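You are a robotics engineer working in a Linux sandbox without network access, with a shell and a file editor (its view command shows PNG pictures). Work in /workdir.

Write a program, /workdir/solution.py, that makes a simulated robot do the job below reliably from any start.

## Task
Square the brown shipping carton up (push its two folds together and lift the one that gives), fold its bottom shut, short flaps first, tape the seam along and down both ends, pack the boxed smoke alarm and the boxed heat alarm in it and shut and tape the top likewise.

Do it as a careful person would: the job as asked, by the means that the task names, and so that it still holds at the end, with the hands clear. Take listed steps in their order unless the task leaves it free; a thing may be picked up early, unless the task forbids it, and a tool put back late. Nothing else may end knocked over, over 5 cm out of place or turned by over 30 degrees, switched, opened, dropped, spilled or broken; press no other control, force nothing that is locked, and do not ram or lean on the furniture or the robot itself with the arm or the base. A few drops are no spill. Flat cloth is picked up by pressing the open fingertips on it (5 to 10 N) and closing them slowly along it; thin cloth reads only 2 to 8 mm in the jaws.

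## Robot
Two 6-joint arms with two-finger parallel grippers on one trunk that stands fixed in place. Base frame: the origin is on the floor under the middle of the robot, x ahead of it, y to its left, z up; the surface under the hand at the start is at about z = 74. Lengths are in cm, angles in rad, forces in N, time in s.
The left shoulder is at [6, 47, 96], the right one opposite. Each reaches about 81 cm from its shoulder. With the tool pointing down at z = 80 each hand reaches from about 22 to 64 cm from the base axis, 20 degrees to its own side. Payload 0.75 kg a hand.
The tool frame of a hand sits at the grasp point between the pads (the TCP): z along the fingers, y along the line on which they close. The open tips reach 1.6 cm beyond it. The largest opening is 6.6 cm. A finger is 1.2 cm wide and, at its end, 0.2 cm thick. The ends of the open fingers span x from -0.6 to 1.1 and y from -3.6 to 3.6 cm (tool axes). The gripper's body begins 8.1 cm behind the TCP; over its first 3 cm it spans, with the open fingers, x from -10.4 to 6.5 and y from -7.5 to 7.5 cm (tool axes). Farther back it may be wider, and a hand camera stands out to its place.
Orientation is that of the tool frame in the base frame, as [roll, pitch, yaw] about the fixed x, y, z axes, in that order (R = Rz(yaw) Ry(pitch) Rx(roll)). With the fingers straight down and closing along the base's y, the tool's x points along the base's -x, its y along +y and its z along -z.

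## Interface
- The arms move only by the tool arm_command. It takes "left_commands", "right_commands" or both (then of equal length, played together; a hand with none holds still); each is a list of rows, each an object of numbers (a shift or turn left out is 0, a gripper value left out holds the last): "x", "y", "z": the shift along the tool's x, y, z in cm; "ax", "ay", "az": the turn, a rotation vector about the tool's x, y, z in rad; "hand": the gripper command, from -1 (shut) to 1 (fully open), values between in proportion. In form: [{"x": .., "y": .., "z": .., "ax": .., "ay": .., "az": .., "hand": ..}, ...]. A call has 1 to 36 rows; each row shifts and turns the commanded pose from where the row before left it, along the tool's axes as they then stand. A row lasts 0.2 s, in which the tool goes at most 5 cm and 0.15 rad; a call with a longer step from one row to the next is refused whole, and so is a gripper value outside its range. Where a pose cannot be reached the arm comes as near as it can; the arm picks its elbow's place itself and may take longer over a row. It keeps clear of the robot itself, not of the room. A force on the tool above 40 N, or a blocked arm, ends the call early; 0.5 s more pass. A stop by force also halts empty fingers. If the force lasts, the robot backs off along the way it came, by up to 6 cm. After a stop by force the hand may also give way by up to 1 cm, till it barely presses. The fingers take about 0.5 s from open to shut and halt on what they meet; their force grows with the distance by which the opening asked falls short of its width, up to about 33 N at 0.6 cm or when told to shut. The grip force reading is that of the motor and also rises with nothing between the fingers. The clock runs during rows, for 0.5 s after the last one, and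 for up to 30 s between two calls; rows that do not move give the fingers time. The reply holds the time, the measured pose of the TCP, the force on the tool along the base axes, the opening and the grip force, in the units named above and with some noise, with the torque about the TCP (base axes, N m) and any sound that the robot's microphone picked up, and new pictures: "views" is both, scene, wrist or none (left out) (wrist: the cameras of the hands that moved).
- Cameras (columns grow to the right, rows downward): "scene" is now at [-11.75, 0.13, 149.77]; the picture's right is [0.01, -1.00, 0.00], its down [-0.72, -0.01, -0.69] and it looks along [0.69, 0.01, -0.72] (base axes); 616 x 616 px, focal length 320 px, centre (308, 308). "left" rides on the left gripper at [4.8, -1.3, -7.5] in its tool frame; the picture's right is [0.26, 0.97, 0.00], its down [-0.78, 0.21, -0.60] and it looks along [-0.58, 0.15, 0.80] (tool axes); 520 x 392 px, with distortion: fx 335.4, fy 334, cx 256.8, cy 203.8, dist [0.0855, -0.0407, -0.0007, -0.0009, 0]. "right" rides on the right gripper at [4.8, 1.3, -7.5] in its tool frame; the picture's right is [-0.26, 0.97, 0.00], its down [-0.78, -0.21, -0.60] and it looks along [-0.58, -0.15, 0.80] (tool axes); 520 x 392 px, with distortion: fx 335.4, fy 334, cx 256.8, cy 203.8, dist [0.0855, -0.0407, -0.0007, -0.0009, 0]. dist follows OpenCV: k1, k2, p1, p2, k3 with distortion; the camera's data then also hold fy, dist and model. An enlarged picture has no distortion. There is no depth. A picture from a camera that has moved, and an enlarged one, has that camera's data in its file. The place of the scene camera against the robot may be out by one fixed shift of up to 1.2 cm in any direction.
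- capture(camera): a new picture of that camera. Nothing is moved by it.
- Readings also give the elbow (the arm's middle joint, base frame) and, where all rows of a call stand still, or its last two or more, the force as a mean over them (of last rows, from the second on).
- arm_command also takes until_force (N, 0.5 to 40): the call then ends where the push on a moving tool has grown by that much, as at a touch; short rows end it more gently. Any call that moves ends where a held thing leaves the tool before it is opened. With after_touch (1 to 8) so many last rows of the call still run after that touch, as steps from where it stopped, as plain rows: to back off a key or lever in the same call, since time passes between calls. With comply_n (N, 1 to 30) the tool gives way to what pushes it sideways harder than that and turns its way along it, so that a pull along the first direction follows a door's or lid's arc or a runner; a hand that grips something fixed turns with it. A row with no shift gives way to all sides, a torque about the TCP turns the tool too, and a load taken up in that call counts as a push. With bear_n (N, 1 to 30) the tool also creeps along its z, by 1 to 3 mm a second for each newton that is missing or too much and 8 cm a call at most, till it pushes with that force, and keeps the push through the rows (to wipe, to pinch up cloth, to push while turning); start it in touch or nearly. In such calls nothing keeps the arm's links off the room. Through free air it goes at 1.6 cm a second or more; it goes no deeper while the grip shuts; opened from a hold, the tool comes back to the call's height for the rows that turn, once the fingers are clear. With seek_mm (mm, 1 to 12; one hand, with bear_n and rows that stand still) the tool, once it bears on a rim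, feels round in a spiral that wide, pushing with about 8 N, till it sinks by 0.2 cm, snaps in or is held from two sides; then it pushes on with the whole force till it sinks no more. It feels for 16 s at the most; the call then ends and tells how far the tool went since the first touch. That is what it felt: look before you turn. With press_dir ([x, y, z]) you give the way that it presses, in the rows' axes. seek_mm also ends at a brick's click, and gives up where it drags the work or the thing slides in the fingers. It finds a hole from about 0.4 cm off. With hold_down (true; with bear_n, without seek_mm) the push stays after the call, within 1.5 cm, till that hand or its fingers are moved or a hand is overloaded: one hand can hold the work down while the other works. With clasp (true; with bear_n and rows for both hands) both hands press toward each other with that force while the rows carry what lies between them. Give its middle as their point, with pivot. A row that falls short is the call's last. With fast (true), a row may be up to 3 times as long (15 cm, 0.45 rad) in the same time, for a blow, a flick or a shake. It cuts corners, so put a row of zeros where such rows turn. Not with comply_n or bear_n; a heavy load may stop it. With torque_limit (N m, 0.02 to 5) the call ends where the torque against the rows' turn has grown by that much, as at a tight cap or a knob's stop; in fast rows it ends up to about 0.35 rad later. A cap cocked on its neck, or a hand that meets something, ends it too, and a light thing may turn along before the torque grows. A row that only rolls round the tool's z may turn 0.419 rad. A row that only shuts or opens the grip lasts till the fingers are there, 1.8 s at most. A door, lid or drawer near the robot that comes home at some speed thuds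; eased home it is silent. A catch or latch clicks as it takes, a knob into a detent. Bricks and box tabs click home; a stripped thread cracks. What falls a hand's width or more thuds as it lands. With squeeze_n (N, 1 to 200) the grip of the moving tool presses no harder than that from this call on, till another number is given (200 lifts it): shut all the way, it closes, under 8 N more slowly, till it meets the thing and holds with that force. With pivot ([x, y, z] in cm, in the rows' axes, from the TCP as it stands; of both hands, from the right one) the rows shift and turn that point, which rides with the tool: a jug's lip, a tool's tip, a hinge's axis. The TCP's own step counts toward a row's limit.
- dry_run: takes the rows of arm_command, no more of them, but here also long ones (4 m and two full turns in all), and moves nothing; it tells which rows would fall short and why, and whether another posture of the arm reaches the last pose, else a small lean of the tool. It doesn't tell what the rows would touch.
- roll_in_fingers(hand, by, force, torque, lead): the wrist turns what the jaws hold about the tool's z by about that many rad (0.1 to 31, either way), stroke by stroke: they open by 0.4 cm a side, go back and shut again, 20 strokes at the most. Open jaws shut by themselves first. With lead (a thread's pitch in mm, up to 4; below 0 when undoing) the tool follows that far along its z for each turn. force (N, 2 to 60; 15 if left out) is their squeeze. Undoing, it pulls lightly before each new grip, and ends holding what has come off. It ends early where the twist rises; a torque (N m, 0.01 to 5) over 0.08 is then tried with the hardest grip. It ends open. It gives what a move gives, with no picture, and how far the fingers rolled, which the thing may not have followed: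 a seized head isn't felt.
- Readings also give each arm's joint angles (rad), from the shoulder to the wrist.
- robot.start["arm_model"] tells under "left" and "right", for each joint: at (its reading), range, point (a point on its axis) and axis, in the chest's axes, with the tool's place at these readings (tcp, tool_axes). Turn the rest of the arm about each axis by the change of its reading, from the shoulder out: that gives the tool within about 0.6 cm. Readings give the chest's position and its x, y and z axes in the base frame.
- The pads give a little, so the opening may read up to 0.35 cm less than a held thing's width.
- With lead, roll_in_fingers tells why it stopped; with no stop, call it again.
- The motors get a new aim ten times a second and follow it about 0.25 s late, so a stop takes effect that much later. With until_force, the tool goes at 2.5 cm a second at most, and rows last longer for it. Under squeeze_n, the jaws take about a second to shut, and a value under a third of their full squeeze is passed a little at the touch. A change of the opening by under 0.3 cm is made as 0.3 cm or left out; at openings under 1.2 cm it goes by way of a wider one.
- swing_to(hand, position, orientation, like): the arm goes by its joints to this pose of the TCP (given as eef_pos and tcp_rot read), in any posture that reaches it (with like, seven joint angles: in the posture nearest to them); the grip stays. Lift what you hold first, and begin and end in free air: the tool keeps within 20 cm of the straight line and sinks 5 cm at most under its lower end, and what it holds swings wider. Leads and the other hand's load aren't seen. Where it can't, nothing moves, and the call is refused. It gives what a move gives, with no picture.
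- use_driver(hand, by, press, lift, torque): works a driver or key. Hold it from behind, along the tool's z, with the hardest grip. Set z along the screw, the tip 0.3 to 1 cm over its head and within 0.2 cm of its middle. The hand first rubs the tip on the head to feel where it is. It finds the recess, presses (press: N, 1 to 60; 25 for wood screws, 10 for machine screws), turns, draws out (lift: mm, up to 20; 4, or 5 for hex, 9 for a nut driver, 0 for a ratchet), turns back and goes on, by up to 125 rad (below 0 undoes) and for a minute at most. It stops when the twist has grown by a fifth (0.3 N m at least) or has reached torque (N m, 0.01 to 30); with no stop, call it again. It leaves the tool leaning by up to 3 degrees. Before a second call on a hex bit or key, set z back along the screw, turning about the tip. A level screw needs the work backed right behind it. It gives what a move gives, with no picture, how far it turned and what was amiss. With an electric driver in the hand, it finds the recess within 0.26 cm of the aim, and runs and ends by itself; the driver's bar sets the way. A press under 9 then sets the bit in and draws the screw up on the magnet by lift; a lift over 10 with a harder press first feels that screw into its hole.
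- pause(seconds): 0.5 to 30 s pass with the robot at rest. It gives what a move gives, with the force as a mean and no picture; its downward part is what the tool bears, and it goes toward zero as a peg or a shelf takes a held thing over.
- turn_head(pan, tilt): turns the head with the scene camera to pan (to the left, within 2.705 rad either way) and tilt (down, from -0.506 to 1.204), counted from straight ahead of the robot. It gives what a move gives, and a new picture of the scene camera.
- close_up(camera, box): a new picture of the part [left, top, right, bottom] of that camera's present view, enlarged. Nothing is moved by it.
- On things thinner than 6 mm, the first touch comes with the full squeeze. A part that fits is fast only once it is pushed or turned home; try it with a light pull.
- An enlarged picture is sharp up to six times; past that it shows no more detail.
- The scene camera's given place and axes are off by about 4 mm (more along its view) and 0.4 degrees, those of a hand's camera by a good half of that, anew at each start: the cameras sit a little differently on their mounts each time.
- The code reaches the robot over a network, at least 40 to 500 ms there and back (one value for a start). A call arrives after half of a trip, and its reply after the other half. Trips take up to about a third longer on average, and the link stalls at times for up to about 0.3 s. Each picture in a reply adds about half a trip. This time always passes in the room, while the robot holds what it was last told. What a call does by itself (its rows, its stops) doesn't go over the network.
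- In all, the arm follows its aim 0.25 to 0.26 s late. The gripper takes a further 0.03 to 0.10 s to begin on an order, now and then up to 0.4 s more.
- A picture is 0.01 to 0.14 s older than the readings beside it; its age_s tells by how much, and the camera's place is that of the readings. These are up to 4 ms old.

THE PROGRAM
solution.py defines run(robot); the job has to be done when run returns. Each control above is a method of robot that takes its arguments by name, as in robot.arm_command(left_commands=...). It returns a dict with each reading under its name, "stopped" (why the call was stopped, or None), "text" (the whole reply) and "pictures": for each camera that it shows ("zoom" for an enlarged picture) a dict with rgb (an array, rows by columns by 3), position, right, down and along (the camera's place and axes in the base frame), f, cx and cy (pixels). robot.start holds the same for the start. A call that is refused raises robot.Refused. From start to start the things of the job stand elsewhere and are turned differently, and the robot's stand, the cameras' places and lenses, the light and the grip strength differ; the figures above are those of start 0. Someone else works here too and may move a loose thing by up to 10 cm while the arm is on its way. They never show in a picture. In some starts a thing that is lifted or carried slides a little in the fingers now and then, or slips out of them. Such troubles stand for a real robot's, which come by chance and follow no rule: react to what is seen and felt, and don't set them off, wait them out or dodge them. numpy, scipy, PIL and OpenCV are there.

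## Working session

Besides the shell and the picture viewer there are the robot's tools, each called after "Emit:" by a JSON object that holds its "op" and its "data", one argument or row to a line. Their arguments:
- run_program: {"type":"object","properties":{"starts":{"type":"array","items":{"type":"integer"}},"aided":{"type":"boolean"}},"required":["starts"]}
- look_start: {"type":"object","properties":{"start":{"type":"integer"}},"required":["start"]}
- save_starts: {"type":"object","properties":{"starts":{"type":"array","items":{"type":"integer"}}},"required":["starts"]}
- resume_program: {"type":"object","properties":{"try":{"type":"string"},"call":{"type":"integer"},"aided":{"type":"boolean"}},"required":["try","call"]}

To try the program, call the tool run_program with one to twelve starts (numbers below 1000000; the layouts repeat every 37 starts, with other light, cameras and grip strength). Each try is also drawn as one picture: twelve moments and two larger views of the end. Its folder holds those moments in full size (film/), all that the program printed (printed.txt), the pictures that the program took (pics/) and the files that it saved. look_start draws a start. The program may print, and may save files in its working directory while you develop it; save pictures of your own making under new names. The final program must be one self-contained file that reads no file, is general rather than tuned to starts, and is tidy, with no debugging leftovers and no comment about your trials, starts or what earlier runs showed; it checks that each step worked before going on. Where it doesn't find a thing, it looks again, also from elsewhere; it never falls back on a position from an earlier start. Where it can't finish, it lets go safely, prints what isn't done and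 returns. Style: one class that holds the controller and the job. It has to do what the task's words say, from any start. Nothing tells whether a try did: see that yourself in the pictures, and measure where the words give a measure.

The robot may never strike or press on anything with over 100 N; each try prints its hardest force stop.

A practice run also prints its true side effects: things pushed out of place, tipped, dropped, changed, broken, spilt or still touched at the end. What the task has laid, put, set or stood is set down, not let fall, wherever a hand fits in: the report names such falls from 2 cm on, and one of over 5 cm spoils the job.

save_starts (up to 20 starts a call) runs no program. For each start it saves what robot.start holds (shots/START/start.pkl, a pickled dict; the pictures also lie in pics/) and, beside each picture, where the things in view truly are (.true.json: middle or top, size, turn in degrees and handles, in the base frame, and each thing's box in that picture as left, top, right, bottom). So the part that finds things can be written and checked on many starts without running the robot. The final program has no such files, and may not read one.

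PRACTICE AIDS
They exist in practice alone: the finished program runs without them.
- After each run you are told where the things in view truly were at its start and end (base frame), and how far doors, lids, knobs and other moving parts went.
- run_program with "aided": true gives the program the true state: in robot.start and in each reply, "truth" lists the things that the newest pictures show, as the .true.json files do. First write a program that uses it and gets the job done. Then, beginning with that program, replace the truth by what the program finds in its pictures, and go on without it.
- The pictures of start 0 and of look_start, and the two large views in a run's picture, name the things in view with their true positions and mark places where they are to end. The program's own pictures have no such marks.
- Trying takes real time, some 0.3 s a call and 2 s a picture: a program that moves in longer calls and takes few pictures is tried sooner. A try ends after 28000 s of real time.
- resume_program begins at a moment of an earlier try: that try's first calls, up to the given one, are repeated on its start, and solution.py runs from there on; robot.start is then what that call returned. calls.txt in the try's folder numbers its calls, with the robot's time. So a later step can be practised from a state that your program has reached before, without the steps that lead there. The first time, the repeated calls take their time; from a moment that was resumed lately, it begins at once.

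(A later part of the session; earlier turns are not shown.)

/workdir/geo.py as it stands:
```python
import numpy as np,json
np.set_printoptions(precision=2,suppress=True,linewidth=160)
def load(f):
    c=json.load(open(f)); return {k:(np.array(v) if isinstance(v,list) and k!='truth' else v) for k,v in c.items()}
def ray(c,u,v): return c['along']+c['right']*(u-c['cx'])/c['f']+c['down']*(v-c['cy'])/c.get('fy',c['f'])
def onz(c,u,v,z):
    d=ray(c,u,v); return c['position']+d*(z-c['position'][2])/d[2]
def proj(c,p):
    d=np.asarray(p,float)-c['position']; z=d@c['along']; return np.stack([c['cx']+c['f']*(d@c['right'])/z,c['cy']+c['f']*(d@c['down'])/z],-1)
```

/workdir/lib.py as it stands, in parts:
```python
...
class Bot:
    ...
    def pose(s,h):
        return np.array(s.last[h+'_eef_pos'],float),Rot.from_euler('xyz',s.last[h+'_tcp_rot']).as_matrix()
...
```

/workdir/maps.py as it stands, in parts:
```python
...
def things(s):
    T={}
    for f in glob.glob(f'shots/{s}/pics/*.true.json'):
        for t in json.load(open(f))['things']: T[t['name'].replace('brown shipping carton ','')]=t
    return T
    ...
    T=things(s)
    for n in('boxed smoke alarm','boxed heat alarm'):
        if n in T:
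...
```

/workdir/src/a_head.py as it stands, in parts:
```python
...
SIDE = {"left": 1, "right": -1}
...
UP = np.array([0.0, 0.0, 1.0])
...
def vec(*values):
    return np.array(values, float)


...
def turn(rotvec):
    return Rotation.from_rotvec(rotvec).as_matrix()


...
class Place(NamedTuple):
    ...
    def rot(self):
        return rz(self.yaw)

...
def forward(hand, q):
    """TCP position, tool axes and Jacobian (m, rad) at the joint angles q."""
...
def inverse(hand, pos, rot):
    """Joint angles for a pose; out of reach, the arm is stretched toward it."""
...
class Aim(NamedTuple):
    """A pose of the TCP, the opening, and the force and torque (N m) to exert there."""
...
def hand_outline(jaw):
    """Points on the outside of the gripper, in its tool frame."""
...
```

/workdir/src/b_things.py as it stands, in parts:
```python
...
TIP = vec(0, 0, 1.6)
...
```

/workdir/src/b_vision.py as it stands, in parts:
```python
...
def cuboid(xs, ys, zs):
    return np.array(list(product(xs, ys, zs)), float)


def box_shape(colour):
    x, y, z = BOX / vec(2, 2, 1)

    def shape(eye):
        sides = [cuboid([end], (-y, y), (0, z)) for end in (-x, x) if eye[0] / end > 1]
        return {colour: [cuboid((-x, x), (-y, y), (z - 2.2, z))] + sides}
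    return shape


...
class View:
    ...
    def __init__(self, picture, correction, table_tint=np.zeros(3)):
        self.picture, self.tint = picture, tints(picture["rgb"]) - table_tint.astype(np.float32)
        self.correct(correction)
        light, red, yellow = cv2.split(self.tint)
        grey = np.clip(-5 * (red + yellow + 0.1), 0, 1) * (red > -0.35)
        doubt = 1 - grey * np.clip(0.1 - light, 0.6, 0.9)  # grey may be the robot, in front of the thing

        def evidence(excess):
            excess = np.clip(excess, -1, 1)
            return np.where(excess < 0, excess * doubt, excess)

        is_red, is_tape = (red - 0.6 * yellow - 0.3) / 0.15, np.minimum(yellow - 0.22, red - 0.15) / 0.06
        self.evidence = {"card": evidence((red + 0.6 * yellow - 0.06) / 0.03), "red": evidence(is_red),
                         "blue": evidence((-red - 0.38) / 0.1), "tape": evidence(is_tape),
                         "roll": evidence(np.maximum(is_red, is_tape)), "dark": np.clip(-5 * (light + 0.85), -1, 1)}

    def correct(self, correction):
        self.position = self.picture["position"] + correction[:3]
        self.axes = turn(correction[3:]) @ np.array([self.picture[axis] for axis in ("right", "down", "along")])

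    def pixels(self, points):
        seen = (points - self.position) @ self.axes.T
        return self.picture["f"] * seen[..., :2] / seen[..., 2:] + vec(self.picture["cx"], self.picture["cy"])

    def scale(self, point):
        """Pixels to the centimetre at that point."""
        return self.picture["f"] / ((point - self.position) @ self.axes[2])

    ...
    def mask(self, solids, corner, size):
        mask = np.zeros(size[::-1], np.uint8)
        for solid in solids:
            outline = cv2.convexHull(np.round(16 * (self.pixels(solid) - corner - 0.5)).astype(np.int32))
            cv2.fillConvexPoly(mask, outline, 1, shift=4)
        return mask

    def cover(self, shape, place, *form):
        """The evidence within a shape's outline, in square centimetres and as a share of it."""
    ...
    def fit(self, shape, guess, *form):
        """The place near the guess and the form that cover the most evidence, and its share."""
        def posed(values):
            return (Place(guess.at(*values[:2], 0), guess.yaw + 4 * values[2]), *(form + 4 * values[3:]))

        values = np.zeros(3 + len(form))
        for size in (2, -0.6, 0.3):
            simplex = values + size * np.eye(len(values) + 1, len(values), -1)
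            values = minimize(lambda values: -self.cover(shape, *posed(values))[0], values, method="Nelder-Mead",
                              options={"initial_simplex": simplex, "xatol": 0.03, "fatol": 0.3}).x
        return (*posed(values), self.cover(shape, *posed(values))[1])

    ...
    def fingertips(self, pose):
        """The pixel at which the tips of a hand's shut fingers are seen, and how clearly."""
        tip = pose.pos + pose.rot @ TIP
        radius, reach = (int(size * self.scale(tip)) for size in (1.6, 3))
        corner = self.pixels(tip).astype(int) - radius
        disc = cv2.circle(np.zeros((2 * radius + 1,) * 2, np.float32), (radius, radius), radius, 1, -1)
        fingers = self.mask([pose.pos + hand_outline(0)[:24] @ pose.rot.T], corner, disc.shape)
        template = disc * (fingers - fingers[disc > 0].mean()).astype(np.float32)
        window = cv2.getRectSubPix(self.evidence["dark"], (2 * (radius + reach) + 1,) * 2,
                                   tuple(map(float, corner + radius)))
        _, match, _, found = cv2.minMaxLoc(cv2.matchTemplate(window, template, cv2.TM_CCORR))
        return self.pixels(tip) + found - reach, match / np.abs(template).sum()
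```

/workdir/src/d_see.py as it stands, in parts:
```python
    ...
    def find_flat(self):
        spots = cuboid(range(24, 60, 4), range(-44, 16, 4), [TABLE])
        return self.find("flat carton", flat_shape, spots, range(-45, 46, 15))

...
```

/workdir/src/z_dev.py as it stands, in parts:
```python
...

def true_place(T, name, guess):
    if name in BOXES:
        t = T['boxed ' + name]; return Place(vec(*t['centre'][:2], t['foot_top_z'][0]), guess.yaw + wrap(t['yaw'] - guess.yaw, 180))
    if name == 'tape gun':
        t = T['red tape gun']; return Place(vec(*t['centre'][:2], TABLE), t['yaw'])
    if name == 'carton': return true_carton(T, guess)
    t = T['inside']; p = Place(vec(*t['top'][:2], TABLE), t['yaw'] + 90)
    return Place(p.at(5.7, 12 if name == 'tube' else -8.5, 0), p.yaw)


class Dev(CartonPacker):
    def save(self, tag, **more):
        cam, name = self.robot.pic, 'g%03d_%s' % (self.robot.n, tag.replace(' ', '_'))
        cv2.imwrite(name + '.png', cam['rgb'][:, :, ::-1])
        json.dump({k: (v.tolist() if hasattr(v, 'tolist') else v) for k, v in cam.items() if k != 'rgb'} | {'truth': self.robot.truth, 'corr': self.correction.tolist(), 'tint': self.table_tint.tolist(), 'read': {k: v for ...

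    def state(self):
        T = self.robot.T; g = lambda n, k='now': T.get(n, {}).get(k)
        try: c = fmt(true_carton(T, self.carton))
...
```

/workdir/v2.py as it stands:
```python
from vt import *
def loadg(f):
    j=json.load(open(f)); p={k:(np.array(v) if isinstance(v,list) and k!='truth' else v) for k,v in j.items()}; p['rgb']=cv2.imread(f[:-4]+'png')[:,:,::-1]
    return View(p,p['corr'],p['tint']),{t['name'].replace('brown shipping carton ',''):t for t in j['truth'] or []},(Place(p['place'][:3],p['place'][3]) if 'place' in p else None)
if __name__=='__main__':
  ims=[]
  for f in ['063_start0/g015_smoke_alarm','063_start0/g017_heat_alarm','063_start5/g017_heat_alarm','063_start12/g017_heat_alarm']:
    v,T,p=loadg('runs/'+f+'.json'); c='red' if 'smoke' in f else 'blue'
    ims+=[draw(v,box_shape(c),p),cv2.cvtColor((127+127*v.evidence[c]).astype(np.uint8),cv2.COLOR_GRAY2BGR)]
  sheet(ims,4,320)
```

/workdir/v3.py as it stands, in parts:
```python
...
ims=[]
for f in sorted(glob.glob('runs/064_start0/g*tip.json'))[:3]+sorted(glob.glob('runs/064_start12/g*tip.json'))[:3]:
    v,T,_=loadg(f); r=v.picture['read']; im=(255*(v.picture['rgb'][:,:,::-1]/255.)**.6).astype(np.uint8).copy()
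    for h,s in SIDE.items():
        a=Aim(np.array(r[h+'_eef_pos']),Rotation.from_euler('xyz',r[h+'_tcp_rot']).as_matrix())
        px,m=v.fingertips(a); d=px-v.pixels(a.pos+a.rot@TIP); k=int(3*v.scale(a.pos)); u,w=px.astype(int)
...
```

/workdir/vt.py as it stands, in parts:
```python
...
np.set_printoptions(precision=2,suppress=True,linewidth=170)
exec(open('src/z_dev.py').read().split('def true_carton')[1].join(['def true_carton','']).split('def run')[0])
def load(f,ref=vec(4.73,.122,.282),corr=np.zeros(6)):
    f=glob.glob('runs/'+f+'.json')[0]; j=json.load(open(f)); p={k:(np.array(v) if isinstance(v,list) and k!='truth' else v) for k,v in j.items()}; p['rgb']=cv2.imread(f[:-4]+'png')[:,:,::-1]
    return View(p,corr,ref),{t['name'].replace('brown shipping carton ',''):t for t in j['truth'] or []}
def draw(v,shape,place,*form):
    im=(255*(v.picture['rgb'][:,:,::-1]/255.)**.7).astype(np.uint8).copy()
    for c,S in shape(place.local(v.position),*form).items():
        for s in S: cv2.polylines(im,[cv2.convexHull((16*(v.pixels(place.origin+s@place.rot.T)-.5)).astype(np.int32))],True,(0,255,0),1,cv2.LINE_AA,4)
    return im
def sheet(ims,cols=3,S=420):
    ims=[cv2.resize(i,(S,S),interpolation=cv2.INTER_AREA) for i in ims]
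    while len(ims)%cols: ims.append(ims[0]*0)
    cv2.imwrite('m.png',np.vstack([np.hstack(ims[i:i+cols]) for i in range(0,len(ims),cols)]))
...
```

```bash
cd /workdir && cat > v4.py <<'E'
from v2 import *
from maps import things
import os,pickle
src=open('src/z_dev.py').read(); exec(src[src.index('def true_place'):src.index('class Dev')])
def truecam(run):
    if os.path.exists(run+'/cam.npy'): return np.load(run+'/cam.npy')
    V=[]; T0=things(int(run.split('start')[1])%37)
    for n,sh in(('smoke alarm',box_shape('red')),('heat alarm',box_shape('blue')),('tape gun',gun_shape),('flat carton',flat_shape)):
        for f in sorted(glob.glob(f'{run}/g*_{n.replace(" ","_")}.json'))[:1]:
            v,T,p=loadg(f); V.append((v,sh,true_place({**T0,**T},n,p)))
    def cost(c):
        c=c*vec(1,1,1,.01,.01,.01); t=0
        for v,sh,p in V: v.correct(c); t+=v.cover(sh,p)[0]
        return -t+(c[3:]**2).sum()/.006**2*.5
    c=np.zeros(6)
    for k in(1,-.5,.3,-.3,.2): c=minimize(cost,c,method='Nelder-Mead',options={'initial_simplex':c+k*np.eye(7,6,-1),'xatol':.01,'fatol':.02}).x
    cost(c); print('   shares',[round(v.cover(sh,p)[1],2) for v,sh,p in V],[ (v.fit(sh,p)[0].origin-p.origin)[:2] for v,sh,p in V])
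    c=c*vec(1,1,1,.01,.01,.01); np.save(run+'/cam.npy',c); return c
def tips(run):
    c=truecam(run); D={h:[] for h in SIDE}
    for f in sorted(glob.glob(run+'/g*tip.json')):
        v,T,_=loadg(f); r=v.picture['read']; v.correct(c)
        for h in SIDE:
            a=Aim(np.array(r[h+'_eef_pos']),Rotation.from_euler('xyz',r[h+'_tcp_rot']).as_matrix()); px,m=v.fingertips(a)
            if m>.8: D[h].append(({k:x for k,x in v.picture.items() if k in('position','right','down','along','f','cx','cy')},a.pos,a.rot,px))
    return c,D
if __name__=='__main__':
    out={}
    for run in sorted(glob.glob('runs/065*')): out[run]=tips(run); print(run,out[run][0]*np.repeat([1,57.3],3),{h:len(d) for h,d in out[run][1].items()})
    pickle.dump(out,open('tips.pkl','wb'))
E
python3 v4.py; cat > v5.py <<'E'
from vt import *
import pickle
out=pickle.load(open('tips.pkl','rb'))
def pix(p,c,P):
    ax=turn(c[3:])@np.array([p[a] for a in('right','down','along')]); s=(P-p['position']-c[:3])@ax.T; return p['f']*s[:2]/s[2]+vec(p['cx'],p['cy']),p['f']/s[2]
def tipof(h,pos,rot,dq=np.zeros(6),dt=np.zeros(3),db=np.zeros(3),sag=np.zeros(6)):
    q=inverse(h,pos,rot); _,_,J=forward(h,q); lever=J.T@np.r_[UP,np.cross(-0.1*rot[:,2],UP)]
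    d=J@(dq+sag*lever); t=rot@(TIP+dt); return pos+t+100*d[:3]+np.cross(d[3:],t)+db
for run,(c,D) in out.items():
  for h,d in D.items():
    def res(**k): return np.ravel([(lambda r:(r[0]-px)/r[1])(pix(p,c,tipof(h,pos,rot,**k))) for p,pos,rot,px in d])
    s=f'{run[-7:]} {h:5s} n={len(d)} raw {np.sqrt(np.mean(res()**2)):.2f}'
    for name,f,n,sg in(('base',lambda x:dict(db=x[:3],dt=vec(0,0,x[3])),4,1),('tool',lambda x:dict(dt=x),3,1),('joint',lambda x:dict(dq=np.r_[x[:5],0]/57.3,dt=vec(0,0,x[5])),6,1.5),('j+sag',lambda x:dict(dq=np.r_[x[:5],0]/57.3,dt=vec(0,0,x[5]),sag=vec(0,x[6]/20,x[6]/20,x[7]/3,x[8]/3,0)),9,1.5)):
        x=least_squares(lambda x:np.r_[res(**f(x))/.1,x/sg],np.zeros(n),loss='soft_l1').x; s+=f' | {name} {np.sqrt(np.mean(res(**f(x))**2)):.2f}'+(f' {x}' if name in('joint','j+sag') else '')
    print(s)
E
python3 v5.py
```

```text
   shares [0.7, 0.41, 0.91, 0.97] [array([-0.03,  0.22]), array([0.1 , 0.08]), array([-0.06, -0.29]), array([ 0.05, -0.02])]
runs/065_start12 [-0.18 -1.13  1.02  0.29  0.15  0.02] {'left': 21, 'right': 24}
   shares [0.66, 0.51, 0.89, 0.94] [array([-0.09,  0.13]), array([0.07, 0.09]), array([-0.31, -0.37]), array([ 0.17, -0.11])]
runs/065_start20 [-0.43 -0.06  0.86 -0.61  0.39 -0.13] {'left': 19, 'right': 25}
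   shares [0.66, 0.51, 0.93, 0.9] [array([0.06, 0.12]), array([0.13, 0.23]), array([-0.07, -0.22]), array([-0.05, -0.1 ])]
runs/065_start5 [-0.02 -0.23  1.36 -0.24  0.37 -0.27] {'left': 22, 'right': 24}
start12 left  n=21 raw 0.37 | base 0.31 | tool 0.36 | joint 0.22 [-1.15 -0.   -0.37  1.93 -0.1  -0.54] | j+sag 0.20 [-1.16  1.23 -0.06  2.46 -0.11 -0.62  0.69  0.26 -0.54]
start12 right n=24 raw 0.94 | base 0.17 | tool 0.26 | joint 0.12 [-0.56  0.13 -0.37  1.17  1.37 -1.07] | j+sag 0.10 [-0.46 -1.11 -0.37  0.75  0.84 -1.05 -0.66  0.78  0.62]
start20 left  n=19 raw 0.84 | base 0.75 | tool 0.70 | joint 0.60 [-0.24 -1.14  1.78 -2.76 -2.59 -0.83] | j+sag 0.52 [ 0.26 -0.05  1.63 -5.11 -1.26 -0.98  0.3  -1.02  2.17]
start20 right n=25 raw 0.63 | base 0.23 | tool 0.53 | joint 0.15 [ 0.93 -0.56  0.79 -1.92 -0.29 -0.72] | j+sag 0.14 [ 0.98 -0.46  1.   -2.07 -0.38 -0.79  0.09  0.43  0.41]
_start5 left  n=22 raw 0.43 | base 0.19 | tool 0.25 | joint 0.11 [-0.24 -0.13 -0.39  0.94  1.29 -0.54] | j+sag 0.10 [-0.25 -0.43 -0.42  1.64  1.04 -0.51 -0.18  0.61  0.01]
_start5 right n=24 raw 0.92 | base 0.24 | tool 0.36 | joint 0.13 [-0.54 -0.09 -0.09  1.68  0.15 -0.93] | j+sag 0.12 [-0.57 -0.17  0.05  1.27 -0.04 -1.01 -0.1   0.9   0.62]
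```

```bash
cd /workdir && cat > v6.py <<'E'
exec(open('v5.py').read().split('for run,')[0])
from v2 import loadg
run='runs/065_start20'; c,D=out[run]; ims=[]
for h,d in list(D.items())[:1]:
    def res(x): return np.array([(lambda r:(r[0]-px)/r[1])(pix(p,c,tipof(h,pos,rot,dq=np.r_[x[:5],0]/57.3,dt=vec(0,0,x[5])))) for p,pos,rot,px in d])
    x=least_squares(lambda x:np.r_[res(x).ravel()/.1,x/1.5],np.zeros(6),loss='cauchy').x; print(x)
    for r,(p,pos,rot,px) in zip(res(x),d): print(r,np.degrees(inverse(h,pos,rot)).round())
for f in sorted(glob.glob(run+'/g*tip.json')):
    v,T,_=loadg(f); r=v.picture['read']; v.correct(c); im=(255*(v.picture['rgb'][:,:,::-1]/255.)**.6).astype(np.uint8).copy(); h='left'
    a=Aim(np.array(r[h+'_eef_pos']),Rotation.from_euler('xyz',r[h+'_tcp_rot']).as_matrix())
    px,m=v.fingertips(a); dd=px-v.pixels(a.pos+a.rot@TIP); k=int(4*v.scale(a.pos)); u,w=v.pixels(a.pos+a.rot@TIP).astype(int)
    cv2.polylines(im,[cv2.convexHull((16*(dd-.5+v.pixels(a.pos+hand_outline(0)[:24]@a.rot.T))).astype(np.int32))],True,(0,255,0) if m>.8 else (0,0,255),1,cv2.LINE_AA,4)
    ims.append(im[max(w-k,0):w+k,max(u-k,0):u+k].copy())
sheet(ims,9,140)
E
python3 v6.py
```

```text
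[-0.72 -1.84  2.17 -3.12 -2.88 -0.88]
[-0.18  0.25] [-47.   8.  96. -47.  46. 121.]
[ 0.07 -0.02] [-40.   2. 131. -79.  37. 153.]
[-0.04  0.02] [-52.  20. 106. -69.  30. 140.]
[-0.05 -0.13] [-48.  20.  72. -17.  69. -70.]
[-0.15 -0.04] [-42.   8. 103. -31.  53. -63.]
[ 1.08 -3.45] [-44.  35.  38.  -5. 106. -58.]
[ 0.38 -0.01] [-24.   8. 101. -59.  51. -37.]
[0.4  0.12] [-20.  -2. 114. -64.  65. -34.]
[0.18 0.01] [-22.  -2. 122. -66.  58. -31.]
[-0.24 -0.3 ] [-47.  22. 105. -87.  44. -24.]
[-0.27  0.42] [-49. -13. 123. -44.  32. 109.]
[-0.08  0.04] [-53.  19.  88. -24.  59. 111.]
[ 0.11 -0.08] [-44.   5.  98. -14.  78. 113.]
[ 0.13 -0.15] [-34.   8. 104. -34.  77. 127.]
[0.55 0.08] [-32.  15.  96. -36.  49. 127.]
[ 0.01 -0.  ] [-46.  11. 120. -79.  30. 150.]
[ 0.61 -0.22] [-20.  19.  91. -66.  67. 151.]
[0.01 0.05] [-28. -11. 136. -88.  56. 160.]
[ 0.13 -0.06] [-25.   0. 127. -80.  60. 160.]
```

View /workdir/m.png

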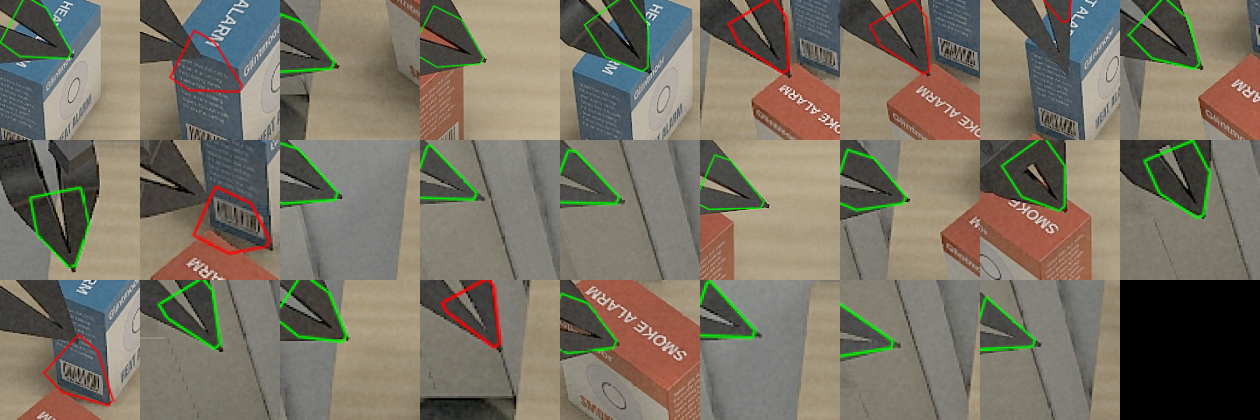

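```bash
cd /workdir && python3 - <<'E'
s=open('src/b_vision.py').read()
s=s.replace('"dark": np.clip(-5 * (light + 0.85), -1, 1)}','"dark": np.clip(np.minimum(-5 * (light + 0.95), 8 * (red + 0.4)), -1, 1)}')
s=s.replace("fingers = self.mask([pose.pos + hand_outline(0)[:24] @ pose.rot.T], corner, disc.shape)","fingers = self.mask([pose.pos + SHUT_FINGERS @ pose.rot.T], corner, disc.shape)")
s=s.replace('''def box_shape(colour):''','''SHUT_FINGERS = np.vstack([cuboid((-0.35, 0.35), (-0.1, 0.1), [1.6]), cuboid((-1.5, 1.5), (-1.35, 1.35), [-1.5])])


def box_shape(colour):''')
open('src/b_vision.py','w').write(s)
E
python3 v4.py; cat > v7.py <<'E'
exec(open('v5.py').read().split('for run,')[0])
SQ=vec(.8,.6,.7,1.8,1.2)
def solve(D,c0,sc,bias=None,use=slice(None)):
    def res(x,use): return {h:np.array([(lambda r:(r[0]-px)/r[1])(pix(p,c0+x[:6]*sc,tipof(h,pos,rot,dq=np.r_[x[6+5*i:11+5*i]*SQ,0]/57.3,dt=vec(0,0,x[16] if bias is None else bias)))) for p,pos,rot,px in d[use]]) for i,(h,d) in enumerate(D.items())}
    x=least_squares(lambda x:np.r_[np.vstack(list(res(x,use).values())).ravel()/.12,x],np.zeros(17),loss='soft_l1').x
    return x,res(x,slice(None))
for run,(c,D) in out.items():
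    print(run,c*np.repeat([1,57.3],3))
    for name,c0,sc,bias,use in(('true',c,np.repeat([.2,.002],3),None,slice(None)),('free',np.zeros(6),np.repeat([.8,.006],3),None,slice(None)),('free',np.zeros(6),np.repeat([.8,.006],3),-.2,slice(None)),('half',np.zeros(6),np.repeat([.8,.006],3),-.2,slice(0,None,2)),('half',np.zeros(6),np.repeat([.8,.006],3),-.2,slice(1,None,2))):
        x,r=solve(D,c0,sc,bias,use); print(' ',name,(c0+x[:6]*sc)*np.repeat([1,57.3],3),x[6:11]*SQ,x[11:16]*SQ,'%.2f'%x[16],[round(float(np.sqrt(np.mean(v**2))),2) for v in r.values()])
E
python3 v7.py
```

```text
runs/065_start12 [-0.18 -1.13  1.02  0.29  0.15  0.02] {'left': 22, 'right': 25}
runs/065_start20 [-0.43 -0.06  0.86 -0.61  0.39 -0.13] {'left': 22, 'right': 26}
runs/065_start5 [-0.02 -0.23  1.36 -0.24  0.37 -0.27] {'left': 24, 'right': 26}
runs/065_start12 [-0.18 -1.13  1.02  0.29  0.15  0.02]
  true [ 0.09 -0.79  0.61  0.27  0.21  0.16] [-0.65 -0.06  0.14  1.66  0.24] [-0.17 -0.13 -0.25  1.4   0.2 ] -0.39 [0.19, 0.07]
  free [ 0.14 -0.51  0.23  0.16  0.01  0.27] [-0.52 -0.08  0.31  1.75  0.27] [-0.08 -0.1  -0.24  1.44 -0.05] -0.29 [0.18, 0.07]
  free [ 0.19 -0.46  0.11  0.17 -0.02  0.27] [-0.44 -0.08  0.41  1.77  0.23] [-0.12 -0.09 -0.17  1.43 -0.19] 0.00 [0.18, 0.07]
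  half [ 0.11 -0.53  0.05  0.1   0.02  0.05] [-0.51  0.14  0.2   1.67  0.21] [-0.28 -0.08  0.01  1.44 -0.15] 0.00 [0.19, 0.08]
  half [ 0.18 -0.37  0.12  0.18 -0.1   0.37] [-0.44 -0.18  0.46  1.93  0.25] [-0.07 -0.14 -0.22  1.42 -0.17] 0.00 [0.17, 0.08]
runs/065_start20 [-0.43 -0.06  0.86 -0.61  0.39 -0.13]
  true [ 0.97 -0.2   0.49 -0.58  0.29 -0.33] [ 0.24  0.    0.27 -2.45 -3.56] [ 0.27 -0.2  -0.02 -1.64 -0.43] -0.41 [0.47, 0.08]
  free [ 1.5   0.08  0.49 -0.12  0.03 -0.5 ] [ 0.17  0.36  0.16 -2.28 -3.69] [ 0.08  0.14  0.17 -1.71 -0.6 ] -0.34 [0.46, 0.08]
  free [ 1.57  0.11  0.34 -0.09  0.01 -0.53] [ 0.28  0.38  0.27 -2.22 -3.8 ] [-0.05  0.14  0.32 -1.74 -0.81] 0.00 [0.46, 0.09]
  half [ 1.22  0.18  0.25 -0.2   0.01 -0.49] [ 0.13  0.01  0.7  -2.16 -3.79] [ 0.13  0.06  0.56 -1.76 -0.95] 0.00 [0.49, 0.1]
  half [ 1.66  0.09  0.38 -0.12 -0.01 -0.46] [ 0.29  0.48 -0.05 -2.18 -3.45] [-0.18  0.19  0.09 -1.63 -0.57] 0.00 [0.45, 0.1]
runs/065_start5 [-0.02 -0.23  1.36 -0.24  0.37 -0.27]
  true [ 0.19 -0.05  0.94 -0.26  0.37 -0.01] [ 0.08  0.09 -0.05  0.77  1.4 ] [-0.36 -0.05 -0.17  1.81 -0.46] -0.39 [0.1, 0.09]
  free [ 0.3   0.27  0.63 -0.27  0.13  0.14] [0.16 0.12 0.15 0.83 1.39] [-0.25  0.1  -0.24  1.83 -0.64] -0.33 [0.1, 0.09]
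  free [ 0.32  0.26  0.46 -0.27  0.14  0.15] [0.25 0.12 0.32 0.86 1.24] [-0.33  0.09 -0.08  1.8  -0.86] 0.00 [0.1, 0.09]
  half [ 0.21  0.1   0.31 -0.16  0.15  0.12] [-0.3   0.03  0.48  0.77  1.2 ] [-0.38  0.06  0.44  1.74 -0.83] 0.00 [0.12, 0.11]
  half [ 0.35  0.41  0.62 -0.31  0.14  0.1 ] [ 0.57 -0.07  0.45  0.64  1.25] [-0.26  0.2  -0.46  1.76 -0.8 ] 0.00 [0.1, 0.1]
```

```bash
cd /workdir; ls; wc -l src/*.py; cat build.py
```

```text
build.py
cart.py
col.py
col2.py
e1.py
e10.py
e11.py
e12.py
e13.py
e14.py
e15.py
e16.py
e17.py
e18.py
e19.py
e2.py
e20.py
e21.py
e22.py
e23.py
e24.py
e3.py
e4.py
e5.py
e6.py
e7.py
e8.py
e9.py
e9b.py
fake.py
fitk.py
geo.py
grid.py
hv.py
k1.py
lib.py
m.png
m2.png
maps.py
mk.sh
mont.py
pics
runs
shots
solution.py
src
start0
t1.py
t2.py
t3.py
t4.py
t5.py
tab.py
tips.pkl
v2.py
v3.py
v4.py
v5.py
v6.py
v7.py
vt.py
x1.py
x2.py
x3.py
  192 src/a_head.py
   29 src/b_things.py
  145 src/b_vision.py
  180 src/c_motion.py
  113 src/d_see.py
  485 src/e_job.py
  113 src/z_dev.py
 1257 total
import sys,glob,re
# build.py final | build.py [first last] [cp=run:call] [truth=0] [notes=a,b] [x=file]
parts=''.join(open(f).read() for f in sorted(glob.glob('src/[a-f]_*.py')))
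a=sys.argv[1:]
if a==['final']:
    parts=re.sub(r'\n *self\.(note|checkpoint)\(.*','',parts)
    open('solution.py','w').write(parts.rstrip()+'\n'); sys.exit()
o=dict(x.split('=') for x in a if '=' in x); n=[int(x) for x in a if '=' not in x]
cfg=''
if n: cfg+='FIRST,LAST=%d,%d\n'%tuple(n)
if 'cp' in o:
    r,c=o['cp'].split(':'); f=glob.glob('runs/%s*/cp_%03d_*'%(r,int(c)))[0]; print(f); cfg+='STATE=%r\n'%open(f).read()
if 'loud' in o: cfg+='LOUD=True\n'
if 'notes' in o: cfg+='NOTES=%r\n'%[x for x in o['notes'].split(',') if x]
open('solution.py','w').write(parts+open('src/z_dev.py').read().replace('#CONFIG',cfg)+(open(o['x']).read() if 'x' in o else ''))
```

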